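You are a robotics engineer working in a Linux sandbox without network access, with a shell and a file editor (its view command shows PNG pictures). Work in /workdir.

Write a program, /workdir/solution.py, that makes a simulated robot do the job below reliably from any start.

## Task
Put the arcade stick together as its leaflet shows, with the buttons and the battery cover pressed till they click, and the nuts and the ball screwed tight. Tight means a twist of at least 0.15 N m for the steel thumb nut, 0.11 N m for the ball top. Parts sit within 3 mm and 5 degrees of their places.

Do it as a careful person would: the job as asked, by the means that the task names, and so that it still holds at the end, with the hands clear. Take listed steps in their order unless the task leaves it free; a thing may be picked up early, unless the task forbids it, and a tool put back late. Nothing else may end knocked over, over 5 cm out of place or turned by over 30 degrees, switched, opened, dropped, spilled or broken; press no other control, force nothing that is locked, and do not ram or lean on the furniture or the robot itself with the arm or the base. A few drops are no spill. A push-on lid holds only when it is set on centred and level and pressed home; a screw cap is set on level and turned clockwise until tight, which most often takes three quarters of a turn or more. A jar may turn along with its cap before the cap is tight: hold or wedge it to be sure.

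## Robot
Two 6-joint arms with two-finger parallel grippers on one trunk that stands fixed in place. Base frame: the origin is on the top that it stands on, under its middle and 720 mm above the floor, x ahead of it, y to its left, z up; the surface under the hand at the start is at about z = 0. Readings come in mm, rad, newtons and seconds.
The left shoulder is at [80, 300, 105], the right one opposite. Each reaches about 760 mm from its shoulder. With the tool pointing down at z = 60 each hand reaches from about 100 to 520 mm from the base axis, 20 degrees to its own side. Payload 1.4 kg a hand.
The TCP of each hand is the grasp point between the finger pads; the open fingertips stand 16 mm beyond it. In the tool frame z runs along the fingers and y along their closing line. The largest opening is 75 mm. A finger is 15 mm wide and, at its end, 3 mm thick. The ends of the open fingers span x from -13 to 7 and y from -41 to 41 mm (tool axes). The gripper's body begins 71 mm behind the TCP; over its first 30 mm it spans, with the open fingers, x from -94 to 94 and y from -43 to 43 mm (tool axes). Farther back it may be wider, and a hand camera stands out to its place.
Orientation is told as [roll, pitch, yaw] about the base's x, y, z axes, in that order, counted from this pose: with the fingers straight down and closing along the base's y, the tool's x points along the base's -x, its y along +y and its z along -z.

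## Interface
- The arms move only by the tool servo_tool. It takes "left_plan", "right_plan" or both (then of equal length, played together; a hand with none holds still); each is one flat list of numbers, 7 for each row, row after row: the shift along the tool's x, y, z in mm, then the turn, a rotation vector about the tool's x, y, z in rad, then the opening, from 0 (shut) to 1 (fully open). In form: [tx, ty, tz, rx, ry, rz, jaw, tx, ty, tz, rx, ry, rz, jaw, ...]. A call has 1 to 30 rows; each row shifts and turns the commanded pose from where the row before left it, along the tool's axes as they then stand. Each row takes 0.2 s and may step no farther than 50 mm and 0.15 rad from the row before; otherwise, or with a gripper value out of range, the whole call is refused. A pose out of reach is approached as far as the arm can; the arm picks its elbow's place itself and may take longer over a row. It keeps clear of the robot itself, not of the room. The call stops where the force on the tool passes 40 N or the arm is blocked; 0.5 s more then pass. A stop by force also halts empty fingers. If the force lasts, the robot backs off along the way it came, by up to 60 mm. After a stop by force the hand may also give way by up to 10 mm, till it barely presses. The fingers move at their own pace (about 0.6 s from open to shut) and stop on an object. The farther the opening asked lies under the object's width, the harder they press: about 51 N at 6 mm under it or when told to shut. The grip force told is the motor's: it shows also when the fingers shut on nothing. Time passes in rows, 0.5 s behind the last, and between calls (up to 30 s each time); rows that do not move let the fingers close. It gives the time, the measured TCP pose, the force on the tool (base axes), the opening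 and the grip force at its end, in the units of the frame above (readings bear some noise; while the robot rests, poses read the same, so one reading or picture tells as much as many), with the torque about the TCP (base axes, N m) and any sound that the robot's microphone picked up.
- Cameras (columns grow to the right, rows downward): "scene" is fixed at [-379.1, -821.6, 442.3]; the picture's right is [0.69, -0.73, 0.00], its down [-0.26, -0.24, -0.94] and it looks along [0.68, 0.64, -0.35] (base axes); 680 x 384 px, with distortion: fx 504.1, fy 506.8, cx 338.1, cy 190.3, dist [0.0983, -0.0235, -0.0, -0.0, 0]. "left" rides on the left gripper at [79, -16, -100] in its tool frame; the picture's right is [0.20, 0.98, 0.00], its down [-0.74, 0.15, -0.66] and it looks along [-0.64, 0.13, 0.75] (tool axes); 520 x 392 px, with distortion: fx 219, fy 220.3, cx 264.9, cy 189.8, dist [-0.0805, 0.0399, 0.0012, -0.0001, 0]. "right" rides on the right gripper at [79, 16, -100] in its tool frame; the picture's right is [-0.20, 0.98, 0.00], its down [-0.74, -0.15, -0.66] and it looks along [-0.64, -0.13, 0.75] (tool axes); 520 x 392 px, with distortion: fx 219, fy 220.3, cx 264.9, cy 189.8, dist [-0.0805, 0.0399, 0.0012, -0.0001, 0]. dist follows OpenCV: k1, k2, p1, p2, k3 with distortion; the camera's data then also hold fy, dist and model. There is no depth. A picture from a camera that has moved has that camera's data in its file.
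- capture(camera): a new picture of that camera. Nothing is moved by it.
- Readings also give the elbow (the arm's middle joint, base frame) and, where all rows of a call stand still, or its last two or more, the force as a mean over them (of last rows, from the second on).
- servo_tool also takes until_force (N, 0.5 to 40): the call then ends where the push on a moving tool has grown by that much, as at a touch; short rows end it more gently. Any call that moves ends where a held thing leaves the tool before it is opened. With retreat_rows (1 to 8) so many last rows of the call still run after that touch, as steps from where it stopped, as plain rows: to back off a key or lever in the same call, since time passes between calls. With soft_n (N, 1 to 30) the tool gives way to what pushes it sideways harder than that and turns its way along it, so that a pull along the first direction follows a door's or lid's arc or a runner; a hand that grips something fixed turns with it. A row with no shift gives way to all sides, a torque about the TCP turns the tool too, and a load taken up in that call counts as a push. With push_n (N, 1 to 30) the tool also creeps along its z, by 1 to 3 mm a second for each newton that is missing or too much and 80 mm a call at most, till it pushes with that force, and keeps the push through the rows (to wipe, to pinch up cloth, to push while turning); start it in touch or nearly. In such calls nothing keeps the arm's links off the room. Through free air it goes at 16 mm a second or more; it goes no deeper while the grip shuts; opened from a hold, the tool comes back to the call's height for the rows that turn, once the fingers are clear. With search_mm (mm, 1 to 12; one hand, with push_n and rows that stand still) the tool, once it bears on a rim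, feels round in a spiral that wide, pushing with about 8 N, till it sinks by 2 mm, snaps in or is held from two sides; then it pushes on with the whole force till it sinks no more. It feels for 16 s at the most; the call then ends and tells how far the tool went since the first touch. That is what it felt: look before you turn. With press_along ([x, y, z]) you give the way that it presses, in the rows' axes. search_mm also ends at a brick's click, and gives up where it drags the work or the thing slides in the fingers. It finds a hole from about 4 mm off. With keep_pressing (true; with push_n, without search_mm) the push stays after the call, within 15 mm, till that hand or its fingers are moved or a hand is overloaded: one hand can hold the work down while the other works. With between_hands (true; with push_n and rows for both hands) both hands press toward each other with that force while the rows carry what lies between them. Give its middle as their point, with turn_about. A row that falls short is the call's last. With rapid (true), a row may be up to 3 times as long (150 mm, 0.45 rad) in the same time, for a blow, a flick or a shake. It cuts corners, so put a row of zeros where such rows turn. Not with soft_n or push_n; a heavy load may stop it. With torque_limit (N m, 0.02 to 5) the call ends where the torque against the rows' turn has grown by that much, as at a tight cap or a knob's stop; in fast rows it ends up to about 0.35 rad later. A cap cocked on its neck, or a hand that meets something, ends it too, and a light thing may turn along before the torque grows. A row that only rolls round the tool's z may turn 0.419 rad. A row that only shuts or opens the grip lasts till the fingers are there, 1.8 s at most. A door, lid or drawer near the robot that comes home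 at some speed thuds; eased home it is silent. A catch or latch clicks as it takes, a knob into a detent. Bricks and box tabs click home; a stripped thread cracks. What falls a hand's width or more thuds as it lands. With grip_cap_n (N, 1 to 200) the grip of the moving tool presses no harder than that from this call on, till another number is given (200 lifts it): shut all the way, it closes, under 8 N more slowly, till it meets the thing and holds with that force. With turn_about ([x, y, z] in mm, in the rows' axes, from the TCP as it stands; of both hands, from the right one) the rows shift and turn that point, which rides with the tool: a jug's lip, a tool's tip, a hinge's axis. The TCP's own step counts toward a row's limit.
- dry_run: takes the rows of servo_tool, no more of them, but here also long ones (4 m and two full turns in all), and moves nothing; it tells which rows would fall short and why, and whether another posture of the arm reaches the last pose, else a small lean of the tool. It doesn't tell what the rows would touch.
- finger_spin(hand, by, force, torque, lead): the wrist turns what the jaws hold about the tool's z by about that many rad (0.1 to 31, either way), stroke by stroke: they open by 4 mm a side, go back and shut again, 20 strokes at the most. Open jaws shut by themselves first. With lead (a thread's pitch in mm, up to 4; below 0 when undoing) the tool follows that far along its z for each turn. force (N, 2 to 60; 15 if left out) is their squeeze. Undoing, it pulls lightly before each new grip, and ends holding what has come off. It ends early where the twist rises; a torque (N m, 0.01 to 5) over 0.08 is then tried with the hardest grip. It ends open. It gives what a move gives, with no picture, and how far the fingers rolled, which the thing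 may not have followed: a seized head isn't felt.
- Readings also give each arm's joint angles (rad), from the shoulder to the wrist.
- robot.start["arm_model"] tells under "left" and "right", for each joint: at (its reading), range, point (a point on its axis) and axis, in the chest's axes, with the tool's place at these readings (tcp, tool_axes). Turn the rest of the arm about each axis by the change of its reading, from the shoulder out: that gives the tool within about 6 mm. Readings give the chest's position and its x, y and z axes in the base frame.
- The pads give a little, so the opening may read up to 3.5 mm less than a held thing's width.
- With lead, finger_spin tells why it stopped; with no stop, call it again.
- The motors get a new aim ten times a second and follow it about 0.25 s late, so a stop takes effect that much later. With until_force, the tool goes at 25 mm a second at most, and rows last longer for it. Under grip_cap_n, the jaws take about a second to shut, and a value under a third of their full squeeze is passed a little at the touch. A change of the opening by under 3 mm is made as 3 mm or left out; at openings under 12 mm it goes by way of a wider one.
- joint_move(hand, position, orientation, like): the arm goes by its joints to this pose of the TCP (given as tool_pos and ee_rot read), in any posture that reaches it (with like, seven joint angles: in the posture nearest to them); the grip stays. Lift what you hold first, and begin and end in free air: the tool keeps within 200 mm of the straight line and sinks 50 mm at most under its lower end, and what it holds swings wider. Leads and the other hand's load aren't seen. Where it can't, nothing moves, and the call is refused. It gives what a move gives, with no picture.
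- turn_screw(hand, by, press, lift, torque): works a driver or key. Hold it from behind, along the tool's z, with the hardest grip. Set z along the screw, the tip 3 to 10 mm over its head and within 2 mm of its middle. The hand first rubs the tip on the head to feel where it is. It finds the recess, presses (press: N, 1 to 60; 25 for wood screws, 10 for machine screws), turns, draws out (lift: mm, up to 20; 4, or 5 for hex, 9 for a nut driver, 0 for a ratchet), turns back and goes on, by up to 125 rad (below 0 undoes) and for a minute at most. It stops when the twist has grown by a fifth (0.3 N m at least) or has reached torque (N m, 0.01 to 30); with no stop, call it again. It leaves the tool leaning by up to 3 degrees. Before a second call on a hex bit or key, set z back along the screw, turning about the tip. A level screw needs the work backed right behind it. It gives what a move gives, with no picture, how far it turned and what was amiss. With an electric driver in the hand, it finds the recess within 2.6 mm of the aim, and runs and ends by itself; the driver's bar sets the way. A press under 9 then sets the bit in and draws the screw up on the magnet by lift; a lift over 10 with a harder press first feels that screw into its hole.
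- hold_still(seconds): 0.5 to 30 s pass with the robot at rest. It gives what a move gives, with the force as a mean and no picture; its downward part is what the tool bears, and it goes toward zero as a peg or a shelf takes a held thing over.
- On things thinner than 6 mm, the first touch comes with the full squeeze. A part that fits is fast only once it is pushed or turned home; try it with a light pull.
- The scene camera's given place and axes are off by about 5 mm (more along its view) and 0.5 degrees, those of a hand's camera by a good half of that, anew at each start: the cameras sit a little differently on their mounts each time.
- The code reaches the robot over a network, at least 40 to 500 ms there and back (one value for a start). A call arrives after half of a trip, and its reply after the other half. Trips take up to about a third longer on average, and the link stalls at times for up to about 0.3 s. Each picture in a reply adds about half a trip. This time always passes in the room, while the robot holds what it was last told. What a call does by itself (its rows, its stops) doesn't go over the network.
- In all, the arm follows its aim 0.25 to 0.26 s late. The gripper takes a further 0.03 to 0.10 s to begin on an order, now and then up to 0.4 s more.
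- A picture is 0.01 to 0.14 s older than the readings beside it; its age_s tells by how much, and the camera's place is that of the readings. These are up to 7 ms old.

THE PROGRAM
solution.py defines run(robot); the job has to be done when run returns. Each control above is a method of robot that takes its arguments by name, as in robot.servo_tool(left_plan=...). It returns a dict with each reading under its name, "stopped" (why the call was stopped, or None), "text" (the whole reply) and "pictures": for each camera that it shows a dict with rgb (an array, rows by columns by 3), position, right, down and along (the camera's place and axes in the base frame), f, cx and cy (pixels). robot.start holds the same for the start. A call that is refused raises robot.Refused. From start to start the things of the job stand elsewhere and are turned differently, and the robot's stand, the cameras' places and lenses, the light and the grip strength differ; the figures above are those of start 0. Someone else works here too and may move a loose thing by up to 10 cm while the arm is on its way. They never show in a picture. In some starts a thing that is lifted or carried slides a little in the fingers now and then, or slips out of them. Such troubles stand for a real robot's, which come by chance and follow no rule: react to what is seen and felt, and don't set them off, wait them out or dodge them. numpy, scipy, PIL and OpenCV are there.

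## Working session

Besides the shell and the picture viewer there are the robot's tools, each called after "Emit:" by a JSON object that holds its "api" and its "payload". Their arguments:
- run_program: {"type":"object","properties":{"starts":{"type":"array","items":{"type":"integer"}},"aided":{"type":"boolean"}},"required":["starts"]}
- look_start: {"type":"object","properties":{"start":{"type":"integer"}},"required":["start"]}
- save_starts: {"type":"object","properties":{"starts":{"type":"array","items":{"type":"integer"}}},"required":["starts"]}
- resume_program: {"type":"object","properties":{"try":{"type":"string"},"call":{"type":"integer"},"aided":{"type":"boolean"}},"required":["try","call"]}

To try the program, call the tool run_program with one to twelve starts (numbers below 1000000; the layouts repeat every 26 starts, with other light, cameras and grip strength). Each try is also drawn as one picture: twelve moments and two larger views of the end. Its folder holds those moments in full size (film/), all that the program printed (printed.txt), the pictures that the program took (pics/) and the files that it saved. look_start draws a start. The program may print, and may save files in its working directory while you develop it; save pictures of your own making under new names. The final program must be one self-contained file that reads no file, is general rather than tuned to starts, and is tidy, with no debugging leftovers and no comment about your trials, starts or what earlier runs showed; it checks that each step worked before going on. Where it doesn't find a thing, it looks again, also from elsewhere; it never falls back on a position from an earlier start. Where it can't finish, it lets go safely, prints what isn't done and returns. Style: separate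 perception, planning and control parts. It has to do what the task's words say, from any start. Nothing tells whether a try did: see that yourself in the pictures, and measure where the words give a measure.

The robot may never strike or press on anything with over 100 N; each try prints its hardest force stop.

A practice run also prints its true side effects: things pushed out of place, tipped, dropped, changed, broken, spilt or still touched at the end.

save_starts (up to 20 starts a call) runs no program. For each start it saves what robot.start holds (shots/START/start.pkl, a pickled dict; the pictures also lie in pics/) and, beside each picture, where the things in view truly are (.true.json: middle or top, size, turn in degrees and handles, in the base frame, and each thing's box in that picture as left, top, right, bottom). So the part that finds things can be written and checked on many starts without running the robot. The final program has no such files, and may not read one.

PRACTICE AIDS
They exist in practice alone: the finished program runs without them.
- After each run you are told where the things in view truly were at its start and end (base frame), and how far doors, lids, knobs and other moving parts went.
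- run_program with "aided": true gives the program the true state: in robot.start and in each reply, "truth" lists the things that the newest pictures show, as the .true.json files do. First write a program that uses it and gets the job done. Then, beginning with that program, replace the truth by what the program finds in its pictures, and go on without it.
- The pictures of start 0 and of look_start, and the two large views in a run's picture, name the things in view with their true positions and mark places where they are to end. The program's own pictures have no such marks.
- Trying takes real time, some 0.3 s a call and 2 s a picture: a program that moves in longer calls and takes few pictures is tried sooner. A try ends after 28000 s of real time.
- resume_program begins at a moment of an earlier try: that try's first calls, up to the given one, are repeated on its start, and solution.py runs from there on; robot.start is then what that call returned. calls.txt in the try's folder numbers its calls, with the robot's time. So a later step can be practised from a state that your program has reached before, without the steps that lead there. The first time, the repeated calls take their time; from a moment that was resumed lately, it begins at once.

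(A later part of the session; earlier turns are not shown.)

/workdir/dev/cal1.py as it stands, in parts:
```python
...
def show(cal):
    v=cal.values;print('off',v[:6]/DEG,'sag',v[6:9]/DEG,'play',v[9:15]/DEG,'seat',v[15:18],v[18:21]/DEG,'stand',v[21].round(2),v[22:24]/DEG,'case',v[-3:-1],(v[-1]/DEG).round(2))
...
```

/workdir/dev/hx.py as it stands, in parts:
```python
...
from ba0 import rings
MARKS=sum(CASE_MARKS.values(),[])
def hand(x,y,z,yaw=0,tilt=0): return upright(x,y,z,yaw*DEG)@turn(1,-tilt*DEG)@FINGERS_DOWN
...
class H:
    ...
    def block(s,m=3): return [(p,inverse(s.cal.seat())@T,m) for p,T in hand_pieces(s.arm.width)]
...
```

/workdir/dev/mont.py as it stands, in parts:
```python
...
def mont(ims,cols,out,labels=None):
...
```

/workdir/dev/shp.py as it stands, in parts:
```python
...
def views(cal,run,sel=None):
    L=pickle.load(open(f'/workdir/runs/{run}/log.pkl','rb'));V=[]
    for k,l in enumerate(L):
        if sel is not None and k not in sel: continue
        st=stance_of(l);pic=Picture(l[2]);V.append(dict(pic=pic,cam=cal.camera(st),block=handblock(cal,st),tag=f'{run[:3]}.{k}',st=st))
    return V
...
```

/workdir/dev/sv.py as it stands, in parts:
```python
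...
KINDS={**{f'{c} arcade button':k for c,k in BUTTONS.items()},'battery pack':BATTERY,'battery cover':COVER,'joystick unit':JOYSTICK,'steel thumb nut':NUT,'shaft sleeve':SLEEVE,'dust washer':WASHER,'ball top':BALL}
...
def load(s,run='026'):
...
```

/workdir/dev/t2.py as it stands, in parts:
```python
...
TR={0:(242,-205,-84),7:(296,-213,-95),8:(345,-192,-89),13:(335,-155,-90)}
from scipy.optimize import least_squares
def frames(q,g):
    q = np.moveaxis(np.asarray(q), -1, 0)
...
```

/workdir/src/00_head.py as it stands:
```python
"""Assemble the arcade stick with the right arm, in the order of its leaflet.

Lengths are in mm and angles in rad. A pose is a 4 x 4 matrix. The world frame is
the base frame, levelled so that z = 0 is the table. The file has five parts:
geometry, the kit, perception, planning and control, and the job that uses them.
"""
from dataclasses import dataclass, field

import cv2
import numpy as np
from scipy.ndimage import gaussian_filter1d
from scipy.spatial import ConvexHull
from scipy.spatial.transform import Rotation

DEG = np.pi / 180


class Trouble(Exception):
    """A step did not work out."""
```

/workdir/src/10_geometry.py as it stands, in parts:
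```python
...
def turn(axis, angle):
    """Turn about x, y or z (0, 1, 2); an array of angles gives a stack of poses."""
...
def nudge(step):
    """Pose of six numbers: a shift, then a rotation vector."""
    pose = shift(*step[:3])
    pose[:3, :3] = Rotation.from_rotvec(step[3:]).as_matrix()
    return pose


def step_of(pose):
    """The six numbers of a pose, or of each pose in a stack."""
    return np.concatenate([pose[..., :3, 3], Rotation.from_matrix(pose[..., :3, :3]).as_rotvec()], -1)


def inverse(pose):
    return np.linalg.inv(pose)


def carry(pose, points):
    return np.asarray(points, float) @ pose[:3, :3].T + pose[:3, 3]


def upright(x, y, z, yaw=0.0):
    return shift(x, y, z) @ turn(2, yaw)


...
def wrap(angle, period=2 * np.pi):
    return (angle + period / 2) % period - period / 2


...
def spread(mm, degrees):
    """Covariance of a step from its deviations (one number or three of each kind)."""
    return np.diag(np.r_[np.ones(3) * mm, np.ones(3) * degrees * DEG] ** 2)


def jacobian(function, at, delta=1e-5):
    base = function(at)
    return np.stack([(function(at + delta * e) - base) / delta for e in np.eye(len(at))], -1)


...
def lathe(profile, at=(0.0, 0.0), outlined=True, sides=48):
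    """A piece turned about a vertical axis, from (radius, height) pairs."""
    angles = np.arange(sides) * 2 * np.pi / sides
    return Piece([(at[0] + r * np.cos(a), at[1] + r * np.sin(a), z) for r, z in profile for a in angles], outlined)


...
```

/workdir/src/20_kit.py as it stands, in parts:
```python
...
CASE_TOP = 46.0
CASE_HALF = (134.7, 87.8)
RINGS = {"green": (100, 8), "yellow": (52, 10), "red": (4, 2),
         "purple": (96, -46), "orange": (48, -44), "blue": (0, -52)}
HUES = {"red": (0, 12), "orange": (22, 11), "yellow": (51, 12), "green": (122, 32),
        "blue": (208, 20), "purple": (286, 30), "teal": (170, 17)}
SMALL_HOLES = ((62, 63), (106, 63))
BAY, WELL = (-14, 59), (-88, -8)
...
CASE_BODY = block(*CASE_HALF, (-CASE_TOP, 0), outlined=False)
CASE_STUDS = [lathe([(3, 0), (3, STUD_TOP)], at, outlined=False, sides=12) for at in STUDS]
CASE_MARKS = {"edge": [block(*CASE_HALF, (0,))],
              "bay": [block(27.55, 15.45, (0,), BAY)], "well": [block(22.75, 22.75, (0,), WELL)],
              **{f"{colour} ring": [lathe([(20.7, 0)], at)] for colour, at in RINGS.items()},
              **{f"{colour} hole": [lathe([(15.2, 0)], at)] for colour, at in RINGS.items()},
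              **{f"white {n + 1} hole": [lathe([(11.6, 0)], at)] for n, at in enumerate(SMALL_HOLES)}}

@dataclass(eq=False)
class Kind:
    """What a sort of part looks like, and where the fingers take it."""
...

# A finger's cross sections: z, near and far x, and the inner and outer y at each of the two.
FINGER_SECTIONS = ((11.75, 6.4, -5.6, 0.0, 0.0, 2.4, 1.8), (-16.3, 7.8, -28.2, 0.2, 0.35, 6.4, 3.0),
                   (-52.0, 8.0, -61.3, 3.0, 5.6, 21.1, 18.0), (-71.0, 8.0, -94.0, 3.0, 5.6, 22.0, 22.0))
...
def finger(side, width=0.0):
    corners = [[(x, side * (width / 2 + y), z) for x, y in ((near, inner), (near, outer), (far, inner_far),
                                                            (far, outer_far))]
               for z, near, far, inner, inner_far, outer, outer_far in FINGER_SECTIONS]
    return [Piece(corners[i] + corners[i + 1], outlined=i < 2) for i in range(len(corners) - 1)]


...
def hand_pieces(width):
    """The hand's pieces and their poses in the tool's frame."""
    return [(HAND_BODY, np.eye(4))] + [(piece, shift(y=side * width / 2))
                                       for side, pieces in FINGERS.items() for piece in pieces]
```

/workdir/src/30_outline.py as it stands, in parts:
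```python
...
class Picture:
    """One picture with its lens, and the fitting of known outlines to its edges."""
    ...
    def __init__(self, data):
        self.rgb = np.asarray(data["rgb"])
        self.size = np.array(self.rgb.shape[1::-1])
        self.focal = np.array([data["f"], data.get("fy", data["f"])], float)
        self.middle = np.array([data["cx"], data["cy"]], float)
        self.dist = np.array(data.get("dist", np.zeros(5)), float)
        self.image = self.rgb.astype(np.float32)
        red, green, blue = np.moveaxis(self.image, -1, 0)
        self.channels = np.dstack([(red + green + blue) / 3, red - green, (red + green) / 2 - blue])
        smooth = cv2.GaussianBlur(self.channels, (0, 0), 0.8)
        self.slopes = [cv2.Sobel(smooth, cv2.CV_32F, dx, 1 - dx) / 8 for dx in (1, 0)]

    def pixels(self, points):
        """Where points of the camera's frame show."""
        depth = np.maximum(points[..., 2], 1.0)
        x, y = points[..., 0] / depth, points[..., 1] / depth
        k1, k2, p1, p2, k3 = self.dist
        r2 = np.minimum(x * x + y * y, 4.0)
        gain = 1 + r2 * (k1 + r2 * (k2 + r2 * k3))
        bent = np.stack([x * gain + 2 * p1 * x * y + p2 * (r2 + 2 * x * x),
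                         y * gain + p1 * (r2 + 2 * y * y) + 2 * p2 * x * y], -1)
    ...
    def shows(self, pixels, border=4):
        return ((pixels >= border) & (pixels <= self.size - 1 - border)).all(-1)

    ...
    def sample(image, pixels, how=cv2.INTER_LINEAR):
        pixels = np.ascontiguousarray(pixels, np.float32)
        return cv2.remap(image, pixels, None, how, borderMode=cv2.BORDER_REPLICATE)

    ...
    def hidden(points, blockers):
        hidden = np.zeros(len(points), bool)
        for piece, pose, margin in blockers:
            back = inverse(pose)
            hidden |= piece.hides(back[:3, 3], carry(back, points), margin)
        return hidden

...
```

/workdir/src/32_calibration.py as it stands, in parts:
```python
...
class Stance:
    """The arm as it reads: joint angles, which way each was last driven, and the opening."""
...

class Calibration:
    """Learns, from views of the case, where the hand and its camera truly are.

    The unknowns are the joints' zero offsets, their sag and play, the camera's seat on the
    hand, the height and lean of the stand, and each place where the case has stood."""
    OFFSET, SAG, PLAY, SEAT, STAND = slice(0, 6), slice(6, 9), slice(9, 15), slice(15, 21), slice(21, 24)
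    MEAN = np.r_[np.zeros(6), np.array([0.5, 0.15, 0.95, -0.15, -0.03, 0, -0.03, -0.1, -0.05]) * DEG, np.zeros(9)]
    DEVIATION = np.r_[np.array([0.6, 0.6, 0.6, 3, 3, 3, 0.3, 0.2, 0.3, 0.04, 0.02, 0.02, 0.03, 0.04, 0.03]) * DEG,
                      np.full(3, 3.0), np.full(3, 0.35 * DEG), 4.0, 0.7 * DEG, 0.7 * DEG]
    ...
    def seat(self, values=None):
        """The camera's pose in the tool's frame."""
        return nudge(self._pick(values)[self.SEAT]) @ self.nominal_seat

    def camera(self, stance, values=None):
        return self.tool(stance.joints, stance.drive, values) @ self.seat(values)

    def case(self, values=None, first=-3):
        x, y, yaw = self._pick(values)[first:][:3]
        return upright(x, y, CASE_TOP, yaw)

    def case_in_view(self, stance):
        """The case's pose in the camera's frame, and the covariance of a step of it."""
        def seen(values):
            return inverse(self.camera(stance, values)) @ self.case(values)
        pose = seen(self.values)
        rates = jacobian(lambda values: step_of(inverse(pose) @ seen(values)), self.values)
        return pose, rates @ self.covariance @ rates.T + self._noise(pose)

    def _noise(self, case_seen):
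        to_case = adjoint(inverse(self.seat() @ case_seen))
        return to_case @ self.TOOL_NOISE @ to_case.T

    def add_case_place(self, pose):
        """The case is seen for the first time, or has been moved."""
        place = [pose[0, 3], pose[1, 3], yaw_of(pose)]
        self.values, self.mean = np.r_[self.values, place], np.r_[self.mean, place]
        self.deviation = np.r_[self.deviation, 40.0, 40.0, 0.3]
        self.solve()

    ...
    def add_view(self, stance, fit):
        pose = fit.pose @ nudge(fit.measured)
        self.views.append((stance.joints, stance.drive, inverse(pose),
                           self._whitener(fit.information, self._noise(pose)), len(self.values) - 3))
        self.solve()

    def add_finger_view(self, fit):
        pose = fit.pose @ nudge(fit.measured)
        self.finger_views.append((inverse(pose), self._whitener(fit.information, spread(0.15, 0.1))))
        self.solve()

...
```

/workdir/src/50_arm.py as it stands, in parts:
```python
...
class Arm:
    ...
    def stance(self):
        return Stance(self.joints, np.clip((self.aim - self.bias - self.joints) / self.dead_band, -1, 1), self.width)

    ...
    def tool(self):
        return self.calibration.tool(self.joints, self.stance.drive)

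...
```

```bash
cd /workdir; python - <<'E'
import re
p='src/20_kit.py';s=open(p).read()
a=s.index('HUES = {');b=s.index('SMALL_HOLES')
s=s[:a]+s[b:]
a=s.index('@dataclass(eq=False)\nclass Kind');b=s.index("# A finger's cross")
s=s[:a]+'''# A paint is a hue and its leeway in degrees, and ranges of saturation and brightness.
PAINTS = {"red": (3, 10, (0.45, 1), (0.12, 1)), "orange": (24, 6.5, (0.78, 1), (0.38, 1)),
          "yellow": (53, 7.5, (0.7, 1), (0.3, 1)), "green": (115, 28, (0.35, 1), (0.15, 1)),
          "blue": (210, 16, (0.38, 1), (0.25, 1)), "purple": (285, 30, (0.28, 1), (0.18, 1)),
          "teal": (171, 16, (0.35, 1), (0.15, 1)), "white": (0, 180, (0, 0.34), (0.48, 1)),
          "steel": (0, 180, (0, 0.42), (0.3, 1)), "grey": (0, 180, (0, 0.36), (0.17, 0.75)),
          "black": (0, 180, (0, 0.5), (0, 0.45)), "wood": (37, 9, (0.42, 0.92), (0.13, 1))}


@dataclass(eq=False)
class Kind:
    """What a sort of part looks like, and where the fingers take it."""
    name: str
    pieces: list
    paint: str
    face: Piece             # a flat patch that shows the paint from wherever it is seen
    grip_width: float
    grip_height: float      # of the pads' hold, above the foot
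    grip_depth: float       # how far the fingertips reach beyond that hold
    period: float = 0.0     # the turn after which it looks the same; 0 if it is round

    def __post_init__(self):
        self.solids = [piece for piece in self.pieces if not piece.flat]
        corners = np.vstack([piece.points for piece in self.solids])
        self.height = corners[:, 2].max()
        self.radius = np.hypot(*corners[:, :2].T).max()
        self.grip_level = self.grip_height - self.grip_depth


def button(colour, radius):
    pieces = [lathe([(radius - 3.2, 0), (radius - 3.2, 16)]), lathe([(radius, 16), (radius, 19.5)]),
              lathe([(radius - 4, 19.5), (radius - 4, 27.5), (radius - 5, 28.5)])]
    return Kind(f"{colour} button", pieces, colour, lathe([(radius - 1, 22)]), 2 * radius - 8, 24.5, 4)


BUTTONS = {"white": button("white", 14), **{colour: button(colour, 17) for colour in RINGS}}
BATTERY = Kind("battery pack", [block(27, 15, (0, 32.5))], "teal", block(27, 15, (24,)), 30, 28, 4, np.pi)
COVER = Kind("battery cover", [block(30.6, 18.8, (0, 14), corner=3)], "grey", block(30.6, 18.8, (11,)),
             37.6, 8.5, 5.5, np.pi)
JOYSTICK = Kind("joystick unit",
                [block(22, 22, (0, 22)), block(26, 58, (22, 28)), block(26, 58, (28,)),
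                 lathe([(4.5, 28), (4.5, 65.5)], sides=16), lathe([(2.9, 65.5), (2.9, 76)], sides=16),
                 lathe([(3.4, 28)], (0, 44), sides=16), lathe([(3.4, 28)], (0, -44), sides=16)],
                "steel", block(26, 58, (28,)), 9, 52, 12, np.pi)
NUT = Kind("thumb nut", [lathe([(11.5, 0), (11.5, 9)]), lathe([(11.5, 9)]), lathe([(2.9, 9)], sides=16)],
           "steel", lathe([(11.5, 9)]), 23, 5, 3.5)
SLEEVE = Kind("shaft sleeve", [lathe([(8.7, 0), (8.7, 33)]), lathe([(4.9, 33)])], "red", lathe([(8.7, 16)]),
              17.4, 23, 9)
WASHER = Kind("dust washer", [lathe([(21, 0), (21, 3.2)]), lathe([(13.7, 3.2), (13.7, 11)]), lathe([(9.6, 11)])],
              "black", lathe([(21, 4)]), 26.5, 7.5, 3.5)
BALL = Kind("ball top", [lathe([(17 * np.cos(a), 15 + 17 * np.sin(a)) for a in np.linspace(-1.08, 1.5, 14)], sides=32)],
            "red", lathe([(17, 15)]), 34, 15, 8)

'''+s[b:]
open(p,'w').write(s)
p='src/30_outline.py';s=open(p).read()
s=s.replace('''        self.slopes = [cv2.Sobel(smooth, cv2.CV_32F, dx, 1 - dx) / 8 for dx in (1, 0)]
''','''        self.slopes = [cv2.Sobel(smooth, cv2.CV_32F, dx, 1 - dx) / 8 for dx in (1, 0)]
        self.hsv = cv2.cvtColor(cv2.GaussianBlur(self.image, (0, 0), 0.7) / 255, cv2.COLOR_RGB2HSV)

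    def painted(self, paint):
        """Which pixels show a paint."""
        hue, leeway, saturation, brightness = PAINTS[paint]
        h, s, v = np.moveaxis(self.hsv, -1, 0)
        return ((np.abs(wrap(h - hue, 360)) <= leeway) & (s >= saturation[0]) & (s <= saturation[1])
                & (v >= brightness[0]) & (v <= brightness[1] + 1e-3))
''')
open(p,'w').write(s)
E
cat > src/34_finder.py <<'E'


@dataclass(eq=False)
class Thing:
    """A part, or the likeness of one, and its pose in the world."""
    kind: Kind
    pose: np.ndarray
    score: float = 1.0

    def apart(self, other):
        return np.linalg.norm(self.pose[:2, 3] - other.pose[:2, 3])


class View:
    """A picture with the camera's place in the world and what is known to be in its way."""

    def __init__(self, picture, camera, solids):
        self.picture, self.camera, self.back = picture, camera, inverse(camera)
        self.blockers = [(piece, self.back @ pose, margin) for piece, pose, margin in solids]
        self._floors = {}

    def sight(self, points):
        """The pixels of world points, and how well each is seen (0 if not at all)."""
        seen = carry(self.back, points)
        pixels, distance = self.picture.pixels(seen), np.linalg.norm(seen, axis=1)
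        clear = self.picture.shows(pixels, 2) & (seen[:, 2] > 0.45 * distance) & (distance < 520)
        clear[clear] = ~self.picture.hidden(seen[clear], self.blockers)
        return pixels, clear * (200 / np.maximum(distance, 150)) ** 3

    def from_above(self, paint, height):
        """Where a paint shows on a level plane, cell by cell, and how well each cell is seen."""
        if height not in self._floors:
            pixels, weight = self.sight(np.c_[CELLS.reshape(-1, 2), np.full(CELLS.size // 2, height)])
            self._floors[height] = pixels.reshape(CELLS.shape), weight.reshape(CELLS.shape[:2]).astype(np.float32)
        pixels, weight = self._floors[height]
        return self.picture.sample(self.picture.painted(paint).astype(np.float32), pixels), weight

    def fit(self, kind, pose, covariance, reach):
        fit = self.picture.fit(kind.pieces, self.back @ pose, covariance, self.blockers, reach)
        fit.pose = self.camera @ fit.pose
        return fit


CELL = 3.0
CELLS = np.stack(np.meshgrid(np.arange(0, 700, CELL), np.arange(-680, 260, CELL), indexing="ij"), -1)


def face_stencils(face, yaw):
    """The cells inside a face and those in a band round it."""
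    steps = np.arange(-np.ceil(face.radius / CELL) - 4, np.ceil(face.radius / CELL) + 5) * CELL
    cells = np.stack(np.meshgrid(steps, steps, indexing="ij"), -1) @ turn(2, yaw)[:2, :2]
    sides = ConvexHull(face.points[:, :2]).equations
    outside = (cells @ sides[:, :2].T + sides[:, 2]).max(-1)
    return (outside < -1).astype(np.float32), ((outside > 4) & (outside < 11)).astype(np.float32)


def likely_places(kind, views, most):
    """Places where the kind's paint fills its face and is missing round it."""
    layers = [view.from_above(kind.paint, kind.face.centre[2]) for view in views]
    weight = sum(weight for _, weight in layers)
    seen = np.minimum(weight / 0.1, 1)
    share = seen * sum(paint * weight for paint, weight in layers) / (weight + 1e-6)
    yaws = np.arange(0, kind.period, 10 * DEG) if kind.period else np.zeros(1)
    scores = []
    for yaw in yaws:
        inside, around = (cv2.filter2D(share, -1, stencil) / (cv2.filter2D(seen, -1, stencil) + 0.1 * stencil.sum())
                          for stencil in face_stencils(kind.face, yaw))
        scores.append(inside * (1 - around))
    best = np.max(scores, 0)
    peaks = np.argwhere((best == cv2.dilate(best, np.ones((9, 9)))) & (best > 0.25))
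    peaks = sorted(map(tuple, peaks), key=lambda cell: -best[cell])[:most]
    return [Thing(kind, upright(*CELLS[cell], 0, yaws[np.argmax([score[cell] for score in scores])]), best[cell])
            for cell in peaks]


def on_table(kind, mm, degrees):
    return spread([mm, mm, 0.7], [0.1, 0.1, degrees if kind.period else 0.01])


def examine(thing, views):
    """Fits a thing that stands on the table to its best views; its score tells how well."""
    kind, pose = thing.kind, thing.pose
    probes = np.vstack([kind.face.points[::max(1, len(kind.face.points) // 8)], [0, 0, kind.height]])
    merits = [view.sight(carry(pose, probes))[1] for view in views]
    merits = [merit.mean() * (merit > 0).mean() ** 2 for merit in merits]
    best = [i for i in np.argsort(merits)[::-1][:4] if merits[i] > 0.15 * max(merits)]
    if not best:
        return Thing(kind, pose, 0.0)
    for mm, degrees, reach in ((4.0, 6.0, 6.0), (1.0, 1.5, 2.0)):
        fits = [views[i].fit(kind, pose, on_table(kind, mm, degrees), reach) for i in best]
        weights = np.array([merits[i] * fit.support ** 4 for i, fit in zip(best, fits)]) + 1e-9
        step = np.average([step_of(inverse(pose) @ fit.pose) for fit in fits], 0, weights)
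        pose = pose @ upright(*step[:2], 0, step[5])
    support = np.average([fit.support for fit in fits], weights=[fit.seen + 1e-9 for fit in fits])
    thing.info = (thing.score, support, len(best))
    return Thing(kind, pose, support * np.sqrt(min(thing.score / 0.6, 1)))
E
cat > dev/t10.py <<'E'
from sv import *
import time
def mkviews(L,cal):
    V=[]
    for l in L:
        st=Stance(**l['stance']);tool=cal.tool(st.joints,st.drive)
        V.append(View(Picture(l['data']),cal.camera(st),[(p,tool@T,3) for p,T in hand_pieces(st.width)]+[(CASE_BODY,cal.case(),1.5)]))
    return V
if __name__=='__main__':
  for s in map(int,sys.argv[1:]):
    L,cal,truth=load(s);t0=time.time();V=mkviews(L,cal)
    out=[]
    for k in KINDS.values():
        C=likely_places(k,V,5);row=[]
        for c in C:
            e=examine(c,V);d=[(np.linalg.norm(P[:2,3]-e.pose[:2,3]),kk) for kk,P in truth];dm,kk=min(d,key=lambda a:a[0])
            tag=f'*{dm:.1f}' if kk is k and dm<10 else (kk.name[:6] if dm<20 else '%d,%d'%tuple(e.pose[:2,3]))
            row.append(f"[{tag} {c.score:.2f}/{c.info[1]:.2f}]" if hasattr(c,'info') else '[-]')
        out.append(f'{k.name[:9]:9} '+' '.join(row))
    print('start',s,'%.1fs'%(time.time()-t0));print('\n'.join(out))
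E
python dev/t10.py 24 6
```

```text
start 24 15.0s
white but [*1.3 0.90/0.91] [*1.9 0.89/0.95] [379,223 0.71/0.53] [520,253 0.65/0.38] [402,230 0.64/0.31]
green but [*0.4 0.85/0.81] [352,-584 0.44/0.27] [597,-310 0.33/0.37]
yellow bu [*1.1 0.86/0.83] [191,-583 0.34/0.31] [601,-286 0.28/0.37]
red butto [*1.0 0.86/0.84] [ball t 0.76/0.54] [shaft  0.52/0.34] [474,230 0.42/0.41] [605,-253 0.39/0.36]
purple bu [*1.6 0.84/0.92] [560,-313 0.38/0.46]
orange bu [*1.4 0.82/0.87] [268,-644 0.39/0.19] [570,-294 0.30/0.40]
blue butt [*1.0 0.89/0.81] [128,-656 0.57/0.37] [562,-276 0.39/0.35]
battery p [*2.2 0.66/0.91]
battery c [*0.7 0.90/0.78] [72,218 0.73/0.47] [39,6 0.66/0.40] [116,-643 0.66/0.40] [83,-364 0.64/0.48]
joystick  [*0.6 0.71/0.85] [273,-658 0.61/0.40] [350,-608 0.55/0.29] [377,-610 0.55/0.29] [201,-608 0.53/0.24]
thumb nut [*1.3 0.89/0.99] [*0.6 0.88/0.97] [white  0.80/0.53] [white  0.76/0.46] [95,-673 0.74/0.27]
shaft sle [*0.7 0.62/0.94] [red bu 0.56/0.31] [ball t 0.55/0.47] [red bu 0.55/0.31] [ball t 0.52/0.37]
dust wash [35,-9 0.68/0.25] [*0.9 0.61/0.91] [52,218 0.58/0.31] [84,-273 0.53/0.24] [7,25 0.51/0.35]
ball top  [red bu 0.88/0.85] [*0.9 0.75/1.00] [shaft  0.44/0.42] [605,-252 0.34/0.40] [482,237 0.30/0.53]
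start 6 20.2s
white but [*2.7 0.78/0.92] [*2.1 0.75/0.94] [600,198 0.72/0.28] [697,-308 0.69/0.37] [432,-686 0.68/0.39]
green but [*1.8 0.84/0.83] [277,-637 0.48/0.32]
yellow bu [*2.7 0.86/0.88] [136,-634 0.49/0.35]
red butto [*1.6 0.89/0.78] [ball t 0.80/0.57] [shaft  0.52/0.32] [411,167 0.48/0.37] [539,-338 0.32/0.28]
purple bu [*3.3 0.83/0.92]
orange bu [*2.4 0.84/0.89]
blue butt [*2.4 0.89/0.82]
battery p [*2.4 0.71/0.98]
battery c [*1.8 0.91/0.93] [208,224 0.79/0.67] [454,-687 0.73/0.56] [567,-689 0.68/0.50] [220,-690 0.67/0.44]
joystick  [*0.7 0.82/0.92] [294,258 0.65/0.37] [95,-678 0.61/0.28] [290,-659 0.61/0.28] [-4,-679 0.58/0.24]
thumb nut [*2.4 0.80/0.98] [white  0.78/0.38] [white  0.75/0.41] [*2.9 0.74/0.97] [86,-662 0.67/0.39]
shaft sle [*1.3 0.67/1.00] [420,153 0.60/0.44] [red bu 0.56/0.30] [ball t 0.55/0.38] [ball t 0.51/0.38]
dust wash [445,-680 0.67/0.34] [batter 0.65/0.20] [195,-429 0.65/0.17] [145,-641 0.64/0.38] [*2.2 0.64/0.93]
ball top  [red bu 0.88/0.66] [*2.5 0.82/0.99] [shaft  0.47/0.33] [420,173 0.44/0.43] [544,-334 0.27/0.40]
```

```bash
cd /workdir; cat > src/34_finder.py <<'E'


CELL = 3.0
CELLS = np.stack(np.meshgrid(np.arange(0, 700, CELL), np.arange(-680, 260, CELL), indexing="ij"), -1)


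@dataclass(eq=False)
class Thing:
    """A part and its pose: in the world, in the case's frame if mounted, in the tool's if held."""
    kind: Kind
    pose: np.ndarray
    score: float = 1.0

    def solids(self, frame=np.eye(4)):
        return [(piece, frame @ self.pose) for piece in self.kind.solids]


def apart(pose, other):
    return np.linalg.norm(pose[:2, 3] - other[:2, 3])


class View:
    """A picture with the camera's place in the world and the solids known to be in its way."""

    def __init__(self, picture, camera, solids):
        self.picture, self.camera, self.back = picture, camera, inverse(camera)
        self.blockers = [(piece, self.back @ pose, 1.2) for piece, pose in solids]
        self._planes = {}

    def sight(self, points):
        """The pixels of world points, and how well each is seen (0 if not at all)."""
        seen = carry(self.back, points)
        pixels, distance = self.picture.pixels(seen), np.linalg.norm(seen, axis=1)
        clear = self.picture.shows(pixels, 2) & (seen[:, 2] > 0.45 * distance) & (distance < 520)
        clear[clear] = ~self.picture.hidden(seen[clear], self.blockers)
        return pixels, clear * (200 / np.maximum(distance, 150)) ** 3

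    def from_above(self, paint, height):
        """Where a paint shows on a level plane, cell by cell, and how well each cell is seen."""
        if height not in self._planes:
            pixels, weight = self.sight(np.c_[CELLS.reshape(-1, 2), np.full(CELLS.size // 2, height)])
            self._planes[height] = (pixels.reshape(CELLS.shape).astype(np.float32),
                                    weight.reshape(CELLS.shape[:2]).astype(np.float32))
        pixels, weight = self._planes[height]
        return self.picture.sample(self.picture.painted(paint).astype(np.float32), pixels), weight

    def fit(self, pieces, pose, covariance, reach, ignore=()):
        """Fits an outline; both poses are in the world."""
        blockers = [blocker for blocker in self.blockers if blocker[0] not in (*pieces, *ignore)]
        fit = self.picture.fit(pieces, self.back @ pose, covariance, blockers, reach)
        fit.pose = self.camera @ fit.pose
        return fit


def face_stencils(face, yaw):
    """The cells inside a face and those in a band round it."""
    steps = np.arange(-np.ceil(face.radius / CELL) - 4, np.ceil(face.radius / CELL) + 5) * CELL
    cells = np.stack(np.meshgrid(steps, steps, indexing="ij"), -1) @ turn(2, yaw)[:2, :2]
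    sides = ConvexHull(face.points[:, :2]).equations
    outside = (cells @ sides[:, :2].T + sides[:, 2]).max(-1)
    return (outside < -1).astype(np.float32), ((outside > 4) & (outside < 11)).astype(np.float32)


def paint_share(views, paint, height):
    """The share of the views that show a paint in each cell, and whether the cell is seen."""
    layers = [view.from_above(paint, height) for view in views]
    total = sum(weight for _, weight in layers)
    seen = np.minimum(total / 0.1, 1)
    return seen * sum(shown * weight for shown, weight in layers) / (total + 1e-6), seen


def likely_places(kind, views):
    """Places where the kind's paint fills its face, with table and not that paint round it; best first."""
    share, seen = paint_share(views, kind.paint, kind.face.centre[2])
    wood, _ = paint_share(views, "wood", kind.face.centre[2])

    def mean(layer, stencil):
        return cv2.filter2D(layer, -1, stencil) / (cv2.filter2D(seen, -1, stencil) + 0.1 * stencil.sum())
    yaws = np.arange(0, kind.period, 10 * DEG) if kind.period else np.zeros(1)
    scores = np.array([mean(share, inside) * (1 - mean(share, band)) * (0.6 + 0.4 * mean(wood, band))
                       for inside, band in (face_stencils(kind.face, yaw) for yaw in yaws)])
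    best = scores.max(0)
    peaks = np.argwhere((best == cv2.dilate(best, np.ones((9, 9)))) & (best > 0.2))
    return sorted((Thing(kind, upright(*CELLS[i, j], 0, yaws[scores[:, i, j].argmax()]), best[i, j]) for i, j in peaks),
                  key=lambda thing: -thing.score)


def standing(kind, mm, degrees):
    """Covariance of a part that stands on the table, its place known so well."""
    return spread([mm, mm, 0.5], [0.1, 0.1, degrees if kind.period else 0.01])


def examine(thing, views):
    """Fits a thing that stands on the table to its best views; the score tells how well."""
    kind, pose = thing.kind, thing.pose
    probes = np.vstack([kind.face.points[::max(1, len(kind.face.points) // 8)], [0, 0, kind.height]])
    sights = [view.sight(carry(pose, probes))[1] for view in views]
    merits = np.array([sight.mean() * (sight > 0).mean() ** 2 for sight in sights])
    best = [i for i in np.argsort(-merits)[:4] if merits[i] > max(0.15 * merits.max(), 0.01)]
    if not best:
        return None
    for mm, degrees, reach in ((4.0, 6.0, 7.0), (1.0, 1.5, 2.0)):
        fits = [views[i].fit(kind.pieces, pose, standing(kind, mm, degrees), reach) for i in best]
        weights = [merits[i] * fit.support ** 4 + 1e-9 for i, fit in zip(best, fits)]
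        step = np.average([step_of(inverse(pose) @ fit.pose) for fit in fits], 0, weights)
        pose = pose @ upright(*step[:2], 0, step[5])
    return Thing(kind, pose, np.average([fit.support for fit in fits], weights=[fit.seen + 1e-9 for fit in fits]))


def ring_pattern(view):
    """The case's rough pose from its coloured rings, with the rings' middles in its frame and in the world."""
    layers = {colour: view.from_above(colour, CASE_TOP + 2) for colour in RINGS}
    glows = {colour: np.sqrt(cv2.GaussianBlur(shown * (weight > 0), (0, 0), 12 / CELL))
             for colour, (shown, weight) in layers.items()}
    best = 0.0, np.eye(4)
    for yaw in np.arange(0, 360, 4) * DEG:
        score = sum(np.roll(glows[colour], -np.round(turn(2, yaw)[:2, :2] @ at / CELL).astype(int), (0, 1))
                    for colour, at in RINGS.items())
        if score.max() > best[0]:
            best = score.max(), upright(*CELLS.reshape(-1, 2)[score.argmax()], CASE_TOP, yaw)
    known, found = [], []
    for colour, (shown, weight) in layers.items():
        distance = np.linalg.norm(CELLS - carry(best[1], [*RINGS[colour], 0])[:2], axis=-1)
        ring = shown * (distance < 32)
        if (weight[distance < 22] > 0).all() and ring.sum() * CELL ** 2 > 300:
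            known.append([*RINGS[colour], 0])
            found.append([*np.average(CELLS.reshape(-1, 2), 0, ring.ravel()), CASE_TOP + 2])
    return best[1], np.array(known, float), np.array(found)
E
cat > src/36_scene.py <<'E'


class Scene:
    """What the hand's camera has shown of the case, the parts and the rest of the table."""
    GOOD_FIT = 0.68
    CASE_SHIFT = spread([1.5, 1.5, 0.01], [0.01, 0.01, 0.5])

    def __init__(self, calibration):
        self.calibration = calibration
        self.loose, self.mounted = [], []
        self.clutter = np.zeros((0, 3))

    def fixtures(self, case):
        """The solids that stand on the case, with their poses in the world."""
        return [(stud, case) for stud in CASE_STUDS] + [solid for thing in self.mounted for solid in thing.solids(case)]

    def view(self, shot, with_case=True):
        tool = self.calibration.tool(shot.stance.joints, shot.stance.drive)
        solids = [(piece, tool @ pose) for piece, pose in hand_pieces(shot.stance.width)]
        if shot.held:
            solids += shot.held.solids(tool)
        if with_case and self.calibration.knows_case:
            solids += [(CASE_BODY, self.calibration.case())] + self.fixtures(self.calibration.case())
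        return View(shot.picture, tool @ self.calibration.seat(), solids)

    # ------------------------------------------------------------------ the hand and the case

    def see_fingers(self, shot):
        """Learns the camera's seat on the hand from the outline of the empty fingers."""
        def clear(points):
            x, y, z = points.T
            apart_from_other = (shot.stance.width > 10) | (np.abs(y) > 1.2 + 0.12 * np.maximum(0, -z - 5)) & (x > 0)
            return (np.abs(z - FINGER_SECTIONS[1][0]) > 0.2) & (z > -50) & (x > -32) & apart_from_other
        calibration = self.calibration
        covariance = calibration.covariance[calibration.SEAT, calibration.SEAT] + calibration.TOOL_NOISE
        fit = shot.picture.fit(finger(-1, shot.stance.width) + finger(1, shot.stance.width),
                               inverse(calibration.seat()), covariance, (), 6.0, clear)
        if fit.support > 0.5:
            calibration.add_finger_view(fit)

    def _fit_case(self, shot, seen, covariance, reach):
        """Fits the case's marks, from and to a pose in the camera's frame."""
        view = self.view(shot, with_case=False)
        blockers = view.blockers + [(piece, pose, 1.0) for piece, pose in self.fixtures(seen)]
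        return shot.picture.fit(CASE_MARKS, seen, covariance, blockers, reach)

    def _case_by_rings(self, shot):
        """Fits the case with no regard to where it last stood; None if too few rings show."""
        view = self.view(shot, with_case=False)
        rough, known, found = ring_pattern(view)
        if len(known) < 3:
            return None
        pixels, guess = shot.picture.pixels(carry(view.back, found)), view.back @ rough
        covariance = self.calibration.view_noise(shot.stance, rough) + spread([20, 20, 0.01], [0.01, 0.01, 10])
        prior = np.linalg.cholesky(np.linalg.inv(covariance)).T

        def misfit(step):
            return np.r_[(shot.picture.pixels(carry(guess @ nudge(step), known)) - pixels).ravel(), prior @ step]
        seen = guess @ nudge(least_squares(misfit, np.zeros(6), loss="soft_l1", x_scale="jac").x)
        for reach in (8.0, 3.0):
            fit = self._fit_case(shot, seen, covariance, reach)
            seen = fit.pose
        return fit if fit.seen > 100 and fit.support > 0.6 else None

    def see_case(self, shot):
        """Learns from the case in a picture; gives its pose as seen from there, or None if it is not seen."""
        calibration, fit = self.calibration, None
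        if calibration.knows_case:
            expected, covariance = calibration.case_in_view(shot.stance)
            fit = self._fit_case(shot, expected, covariance + self.CASE_SHIFT, 8.0)
            if fit.seen < 80:
                return None
        if fit is None or fit.support < 0.6:
            fit = self._case_by_rings(shot)
            if fit is None:
                return None
        if calibration.knows_case:
            moved = step_of(inverse(expected) @ fit.pose)[[0, 1, 5]]
            leeway = 3 * np.sqrt(np.diag(covariance))[[0, 1, 5]] + [1.5, 1.5, 0.6 * DEG]
        if not calibration.knows_case or (np.abs(moved) > leeway).any():
            calibration.add_case_place(calibration.camera(shot.stance) @ fit.pose)
        calibration.add_view(shot.stance, fit)
        return calibration.camera(shot.stance) @ fit.pose

    # ------------------------------------------------------------------ loose parts

    def find(self, kind, views, count=1, near=None):
        """Up to so many parts of a kind on the table that are not known yet."""
        found, tried = [], 0
        for place in likely_places(kind, views):
            if len(found) == count or tried == count + 5:
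                break
            taken = any(apart(place.pose, thing.pose) < 0.8 * (thing.kind.face.radius + min(kind.radius, 26))
                        * (0.5 if thing.kind.period else 1) for thing in self.loose + found)
            if not taken and (near is None or apart(place.pose, near) < 160):
                tried += 1
                thing = examine(place, views)
                if thing and thing.score > self.GOOD_FIT:
                    found.append(thing)
        return found

    def take_stock(self, views, kinds):
        """Checks the known parts that the views show, and looks for those of the kinds that are missing."""
        for thing in list(self.loose):
            again = examine(thing, views)
            if again and again.score > self.GOOD_FIT:
                thing.pose = again.pose
            elif again and again.score < 0.5:
                self.loose.remove(thing)
        for kind in dict.fromkeys(kinds):
            missing = kinds.count(kind) - sum(thing.kind is kind for thing in self.loose)
            if missing > 0:
                self.loose += self.find(kind, views, missing)

    def map_clutter(self, views):
        """Takes whatever hides a wide patch of the table for a slope that rises away from the robot."""
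        layers = [view.from_above("wood", 0.0) for view in views]
        covered = (sum(weight for _, weight in layers) > 0) & ~np.any([shown * weight > 0.04 for shown, weight in layers], 0)
        floor = np.dstack([CELLS, np.ones(CELLS.shape[:2])])
        known = [(CASE_BODY, self.calibration.case())] + [solid for thing in self.loose for solid in thing.solids()]
        for piece, pose in known:
            floor[..., 2] = carry(pose, piece.centre)[2]
            covered &= piece.distance(carry(inverse(pose), floor)) > 4
        covered = cv2.morphologyEx(covered.astype(np.uint8), cv2.MORPH_CLOSE, np.ones((3, 3)))
        covered = cv2.morphologyEx(covered, cv2.MORPH_OPEN, np.ones((15, 15)))
        height = np.zeros(covered.shape)
        for i in range(1, len(height)):
            height[i] = covered[i] * (height[i - 1] + 2.1 * CELL)
        cells, height = CELLS[::2, ::4].reshape(-1, 2), height[::2, ::4].ravel()
        self.clutter = np.vstack([np.c_[cells, np.full(len(cells), z)][height >= z] for z in np.arange(5, 260, 15.0)])
E
python - <<'E'
p='/workdir/src/32_calibration.py';s=open(p).read()
s=s.replace('''class Calibration:''','''@dataclass
class Shot:
    """A picture, and how the arm stood and what it held when it was taken."""
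    picture: Picture
    stance: Stance
    held: object = None


class Calibration:''')
a=s.index('    def case_in_view');b=s.index('    def _noise')
s=s[:a]+'''    def _in_view(self, stance, place):
        def seen(values):
            return inverse(self.camera(stance, values)) @ place(values)
        pose = seen(self.values)
        rates = jacobian(lambda values: step_of(inverse(pose) @ seen(values)), self.values)
        return pose, rates @ self.covariance @ rates.T + self._noise(pose)

    def case_in_view(self, stance):
        """The case's pose in the camera's frame, and the covariance of a step of it."""
        return self._in_view(stance, self.case)

    def view_noise(self, stance, pose):
        """The covariance with which a pose of the world is known in the camera's frame."""
        return self._in_view(stance, lambda values: pose)[1]

'''+s[b:]
open(p,'w').write(s)
p='/workdir/src/00_head.py';s=open(p).read()
s=s.replace('from scipy.spatial import ConvexHull','from scipy.optimize import least_squares\nfrom scipy.spatial import ConvexHull').replace('dataclass, field','dataclass')
open(p,'w').write(s)
p='/workdir/src/20_kit.py';s=open(p).read()
a=s.index('CASE_MARKS =');b=s.index('# A paint')
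s=s[:a]+'''CASE_MARKS = [block(*CASE_HALF, (0,)), block(27.55, 15.45, (0,), BAY), block(22.75, 22.75, (0,), WELL),
              *(lathe([(radius, 0)], at) for at in RINGS.values() for radius in (20.7, 15.2)),
              *(lathe([(11.6, 0)], at) for at in SMALL_HOLES)]

'''+s[b:]
open(p,'w').write(s)
p='/workdir/dev/hx.py';s=open(p).read()
s=s.replace('MARKS=sum(CASE_MARKS.values(),[])','MARKS=CASE_MARKS')
open(p,'w').write(s)
E
cat > dev/t11.py <<'E'
from sv import *
import time
ALL=[BUTTONS[c] for c in ('white','white',*RINGS)]+[BATTERY,COVER,JOYSTICK,NUT,NUT,SLEEVE,WASHER,BALL]
ims=[]
for s in map(int,sys.argv[1:]):
    L,cal0,truth=load(s);t0=time.time()
    cal=Calibration(L[0]['seat']);sc=Scene(cal);shots=[Shot(Picture(l['data']),Stance(**l['stance'])) for l in L]
    todo=shots[:10];log=''
    for rnd in range(2):
        left=[]
        for sh in todo:
            r=sc.see_case(sh);log+='.' if r is None else 'x'
            if r is None: left.append(sh)
        todo=left;log+=' '
    for sh in shots[10:]:
        sc.see_fingers(sh);r=sc.see_case(sh);log+='.' if r is None else 'x'
    t1=time.time();V=[sc.view(sh) for sh in shots];sc.take_stock(V,ALL);t2=time.time();sc.map_clutter(V)
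    M=cal.case()@inverse(cal0.case());out=[]
    for t in sc.loose:
        d=min([apart(M@P,t.pose) for k,P in truth if k is t.kind]+[999])
        out.append(f"{t.kind.name[:3]}{t.score:.2f}"+('' if d<4 else f'!!{d:.0f}@{t.pose[:2,3].round()}'))
    print(s,log,'places',(len(cal.values)-24)//3,len(sc.loose),'t %.0f %.0f %.0f'%(t1-t0,t2-t1,time.time()-t2),' '.join(out))
    sh,_=paint_share(V,'wood',0.);im=cv2.resize(np.dstack([sh*120]*3).astype(np.uint8),None,fx=1.5,fy=1.5)
    P=lambda p:(int((p[1]+680)/2),int(p[0]/2))
    for p in sc.clutter[np.argsort(sc.clutter[:,2])]: cv2.circle(im,P(p),1,(255-int(p[2]),0,int(p[2])),-1)
    for t in sc.loose: cv2.polylines(im,[np.array([P(q) for q in carry(t.pose,t.kind.face.points)[cv2.convexHull(t.kind.face.points[:,:2].astype(np.float32),returnPoints=False).ravel()]])],True,(0,255,0))
    ims.append(im[::-1,::-1].copy())
mont(ims,3,f'tmp/m{sys.argv[1]}.png',sys.argv[1:])
E
python dev/t11.py 1 2 6 10 12 13 > tmp/a.txt 2>&1 & python dev/t11.py 17 20 23 24 25; wait; cat tmp/a.txt
```

```text
17 ....xxxxxx xx.x xxxxxxxx places 1 16 t 6 23 4 whi0.88 whi0.83 gre0.73 yel0.74 red0.72 pur0.85 ora0.77 blu0.78 bat0.88 bat0.90 joy0.82 thu0.97 thu0.90 sha0.96 dus0.91 bal0.99
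20 ....xxxxxx x..x xxxxxxxx places 1 16 t 3 28 5 whi0.88 whi0.86 gre0.77 yel0.81 red0.74 pur0.87 ora0.84 blu0.76 bat0.85 bat0.86 joy0.85 thu0.94 thu0.92 sha0.97 dus0.91 bal0.97
23 ....xxxxxx x..x xxxxxxxx places 1 16 t 4 22 4 whi0.93 whi0.95 gre0.80 yel0.85 red0.81 pur0.94 ora0.86 blu0.83 bat0.94 bat0.93 joy0.90 thu0.98 thu0.95 sha0.88 dus0.91 bal0.99
24 ......xxxx ...xxx xxxxxxxx places 1 16 t 4 23 5 whi0.91 whi0.95 gre0.77 yel0.83 red0.82 pur0.90 ora0.87 blu0.82 bat0.91 bat0.77 joy0.83 thu1.00 thu0.95 sha0.94 dus0.88 bal1.00
25 ....xxxxxx xx.x xxxxxxxx places 1 16 t 6 30 6 whi0.86 whi0.85 gre0.76 yel0.78 red0.71 pur0.80 ora0.81 blu0.74 bat0.98 bat0.81 joy0.78 thu0.96 thu0.97 sha0.88 dus0.91 bal0.97
1 ....xxxxxx xxxx xxxxxxxx places 1 16 t 5 24 4 whi0.93 whi0.94 gre0.81 yel0.88 red0.81 pur0.89 ora0.86 blu0.81 bat0.86 bat0.95 joy0.91 thu0.97 thu0.97 sha0.91 dus0.93 bal0.99
2 ....xxxxxx ...x xxxxxxxx places 1 16 t 6 31 4 whi0.87 whi0.88 gre0.74 yel0.81 red0.73 pur0.86 ora0.84 blu0.79 bat0.93 bat0.90 joy0.89 thu0.96 thu0.96 sha0.99 dus0.92 bal0.96
6 ....xxxxxx xx.x xxxxxxxx places 1 16 t 4 23 3 whi0.92 whi0.94 gre0.82 yel0.86 red0.77 pur0.91 ora0.88 blu0.83 bat0.98 bat0.93 joy0.92 thu0.98 thu0.97 sha1.00 dus0.93 bal0.99
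10 ...xxxxxxx .xx xxxxxxxx places 1 16 t 6 25 3 whi0.89 whi0.87 gre0.72 yel0.82 red0.74 pur0.83 ora0.83 blu0.78 bat0.93 bat0.85 joy0.82 thu0.96 thu0.92 sha0.88 dus0.88 bal0.97!!999@[470.   9.]
12 ....xxxxxx xx.x xxxxxxxx places 1 16 t 6 32 3 whi0.84 whi0.85 gre0.77 yel0.82 red0.74 pur0.83 ora0.85 blu0.81 bat0.96 bat0.93 joy0.84 thu0.96 thu0.97 sha0.97 dus0.92 bal0.95!!999@[412. -28.]
13 ....xxxxxx ...x xxxxxxxx places 1 16 t 5 22 4 whi0.86 whi0.81 gre0.75 yel0.72 red0.73 pur0.79 ora0.82 blu0.74 bat0.79 bat0.91 joy0.76 thu0.94 thu0.98 sha0.88 dus0.88 bal0.97
```

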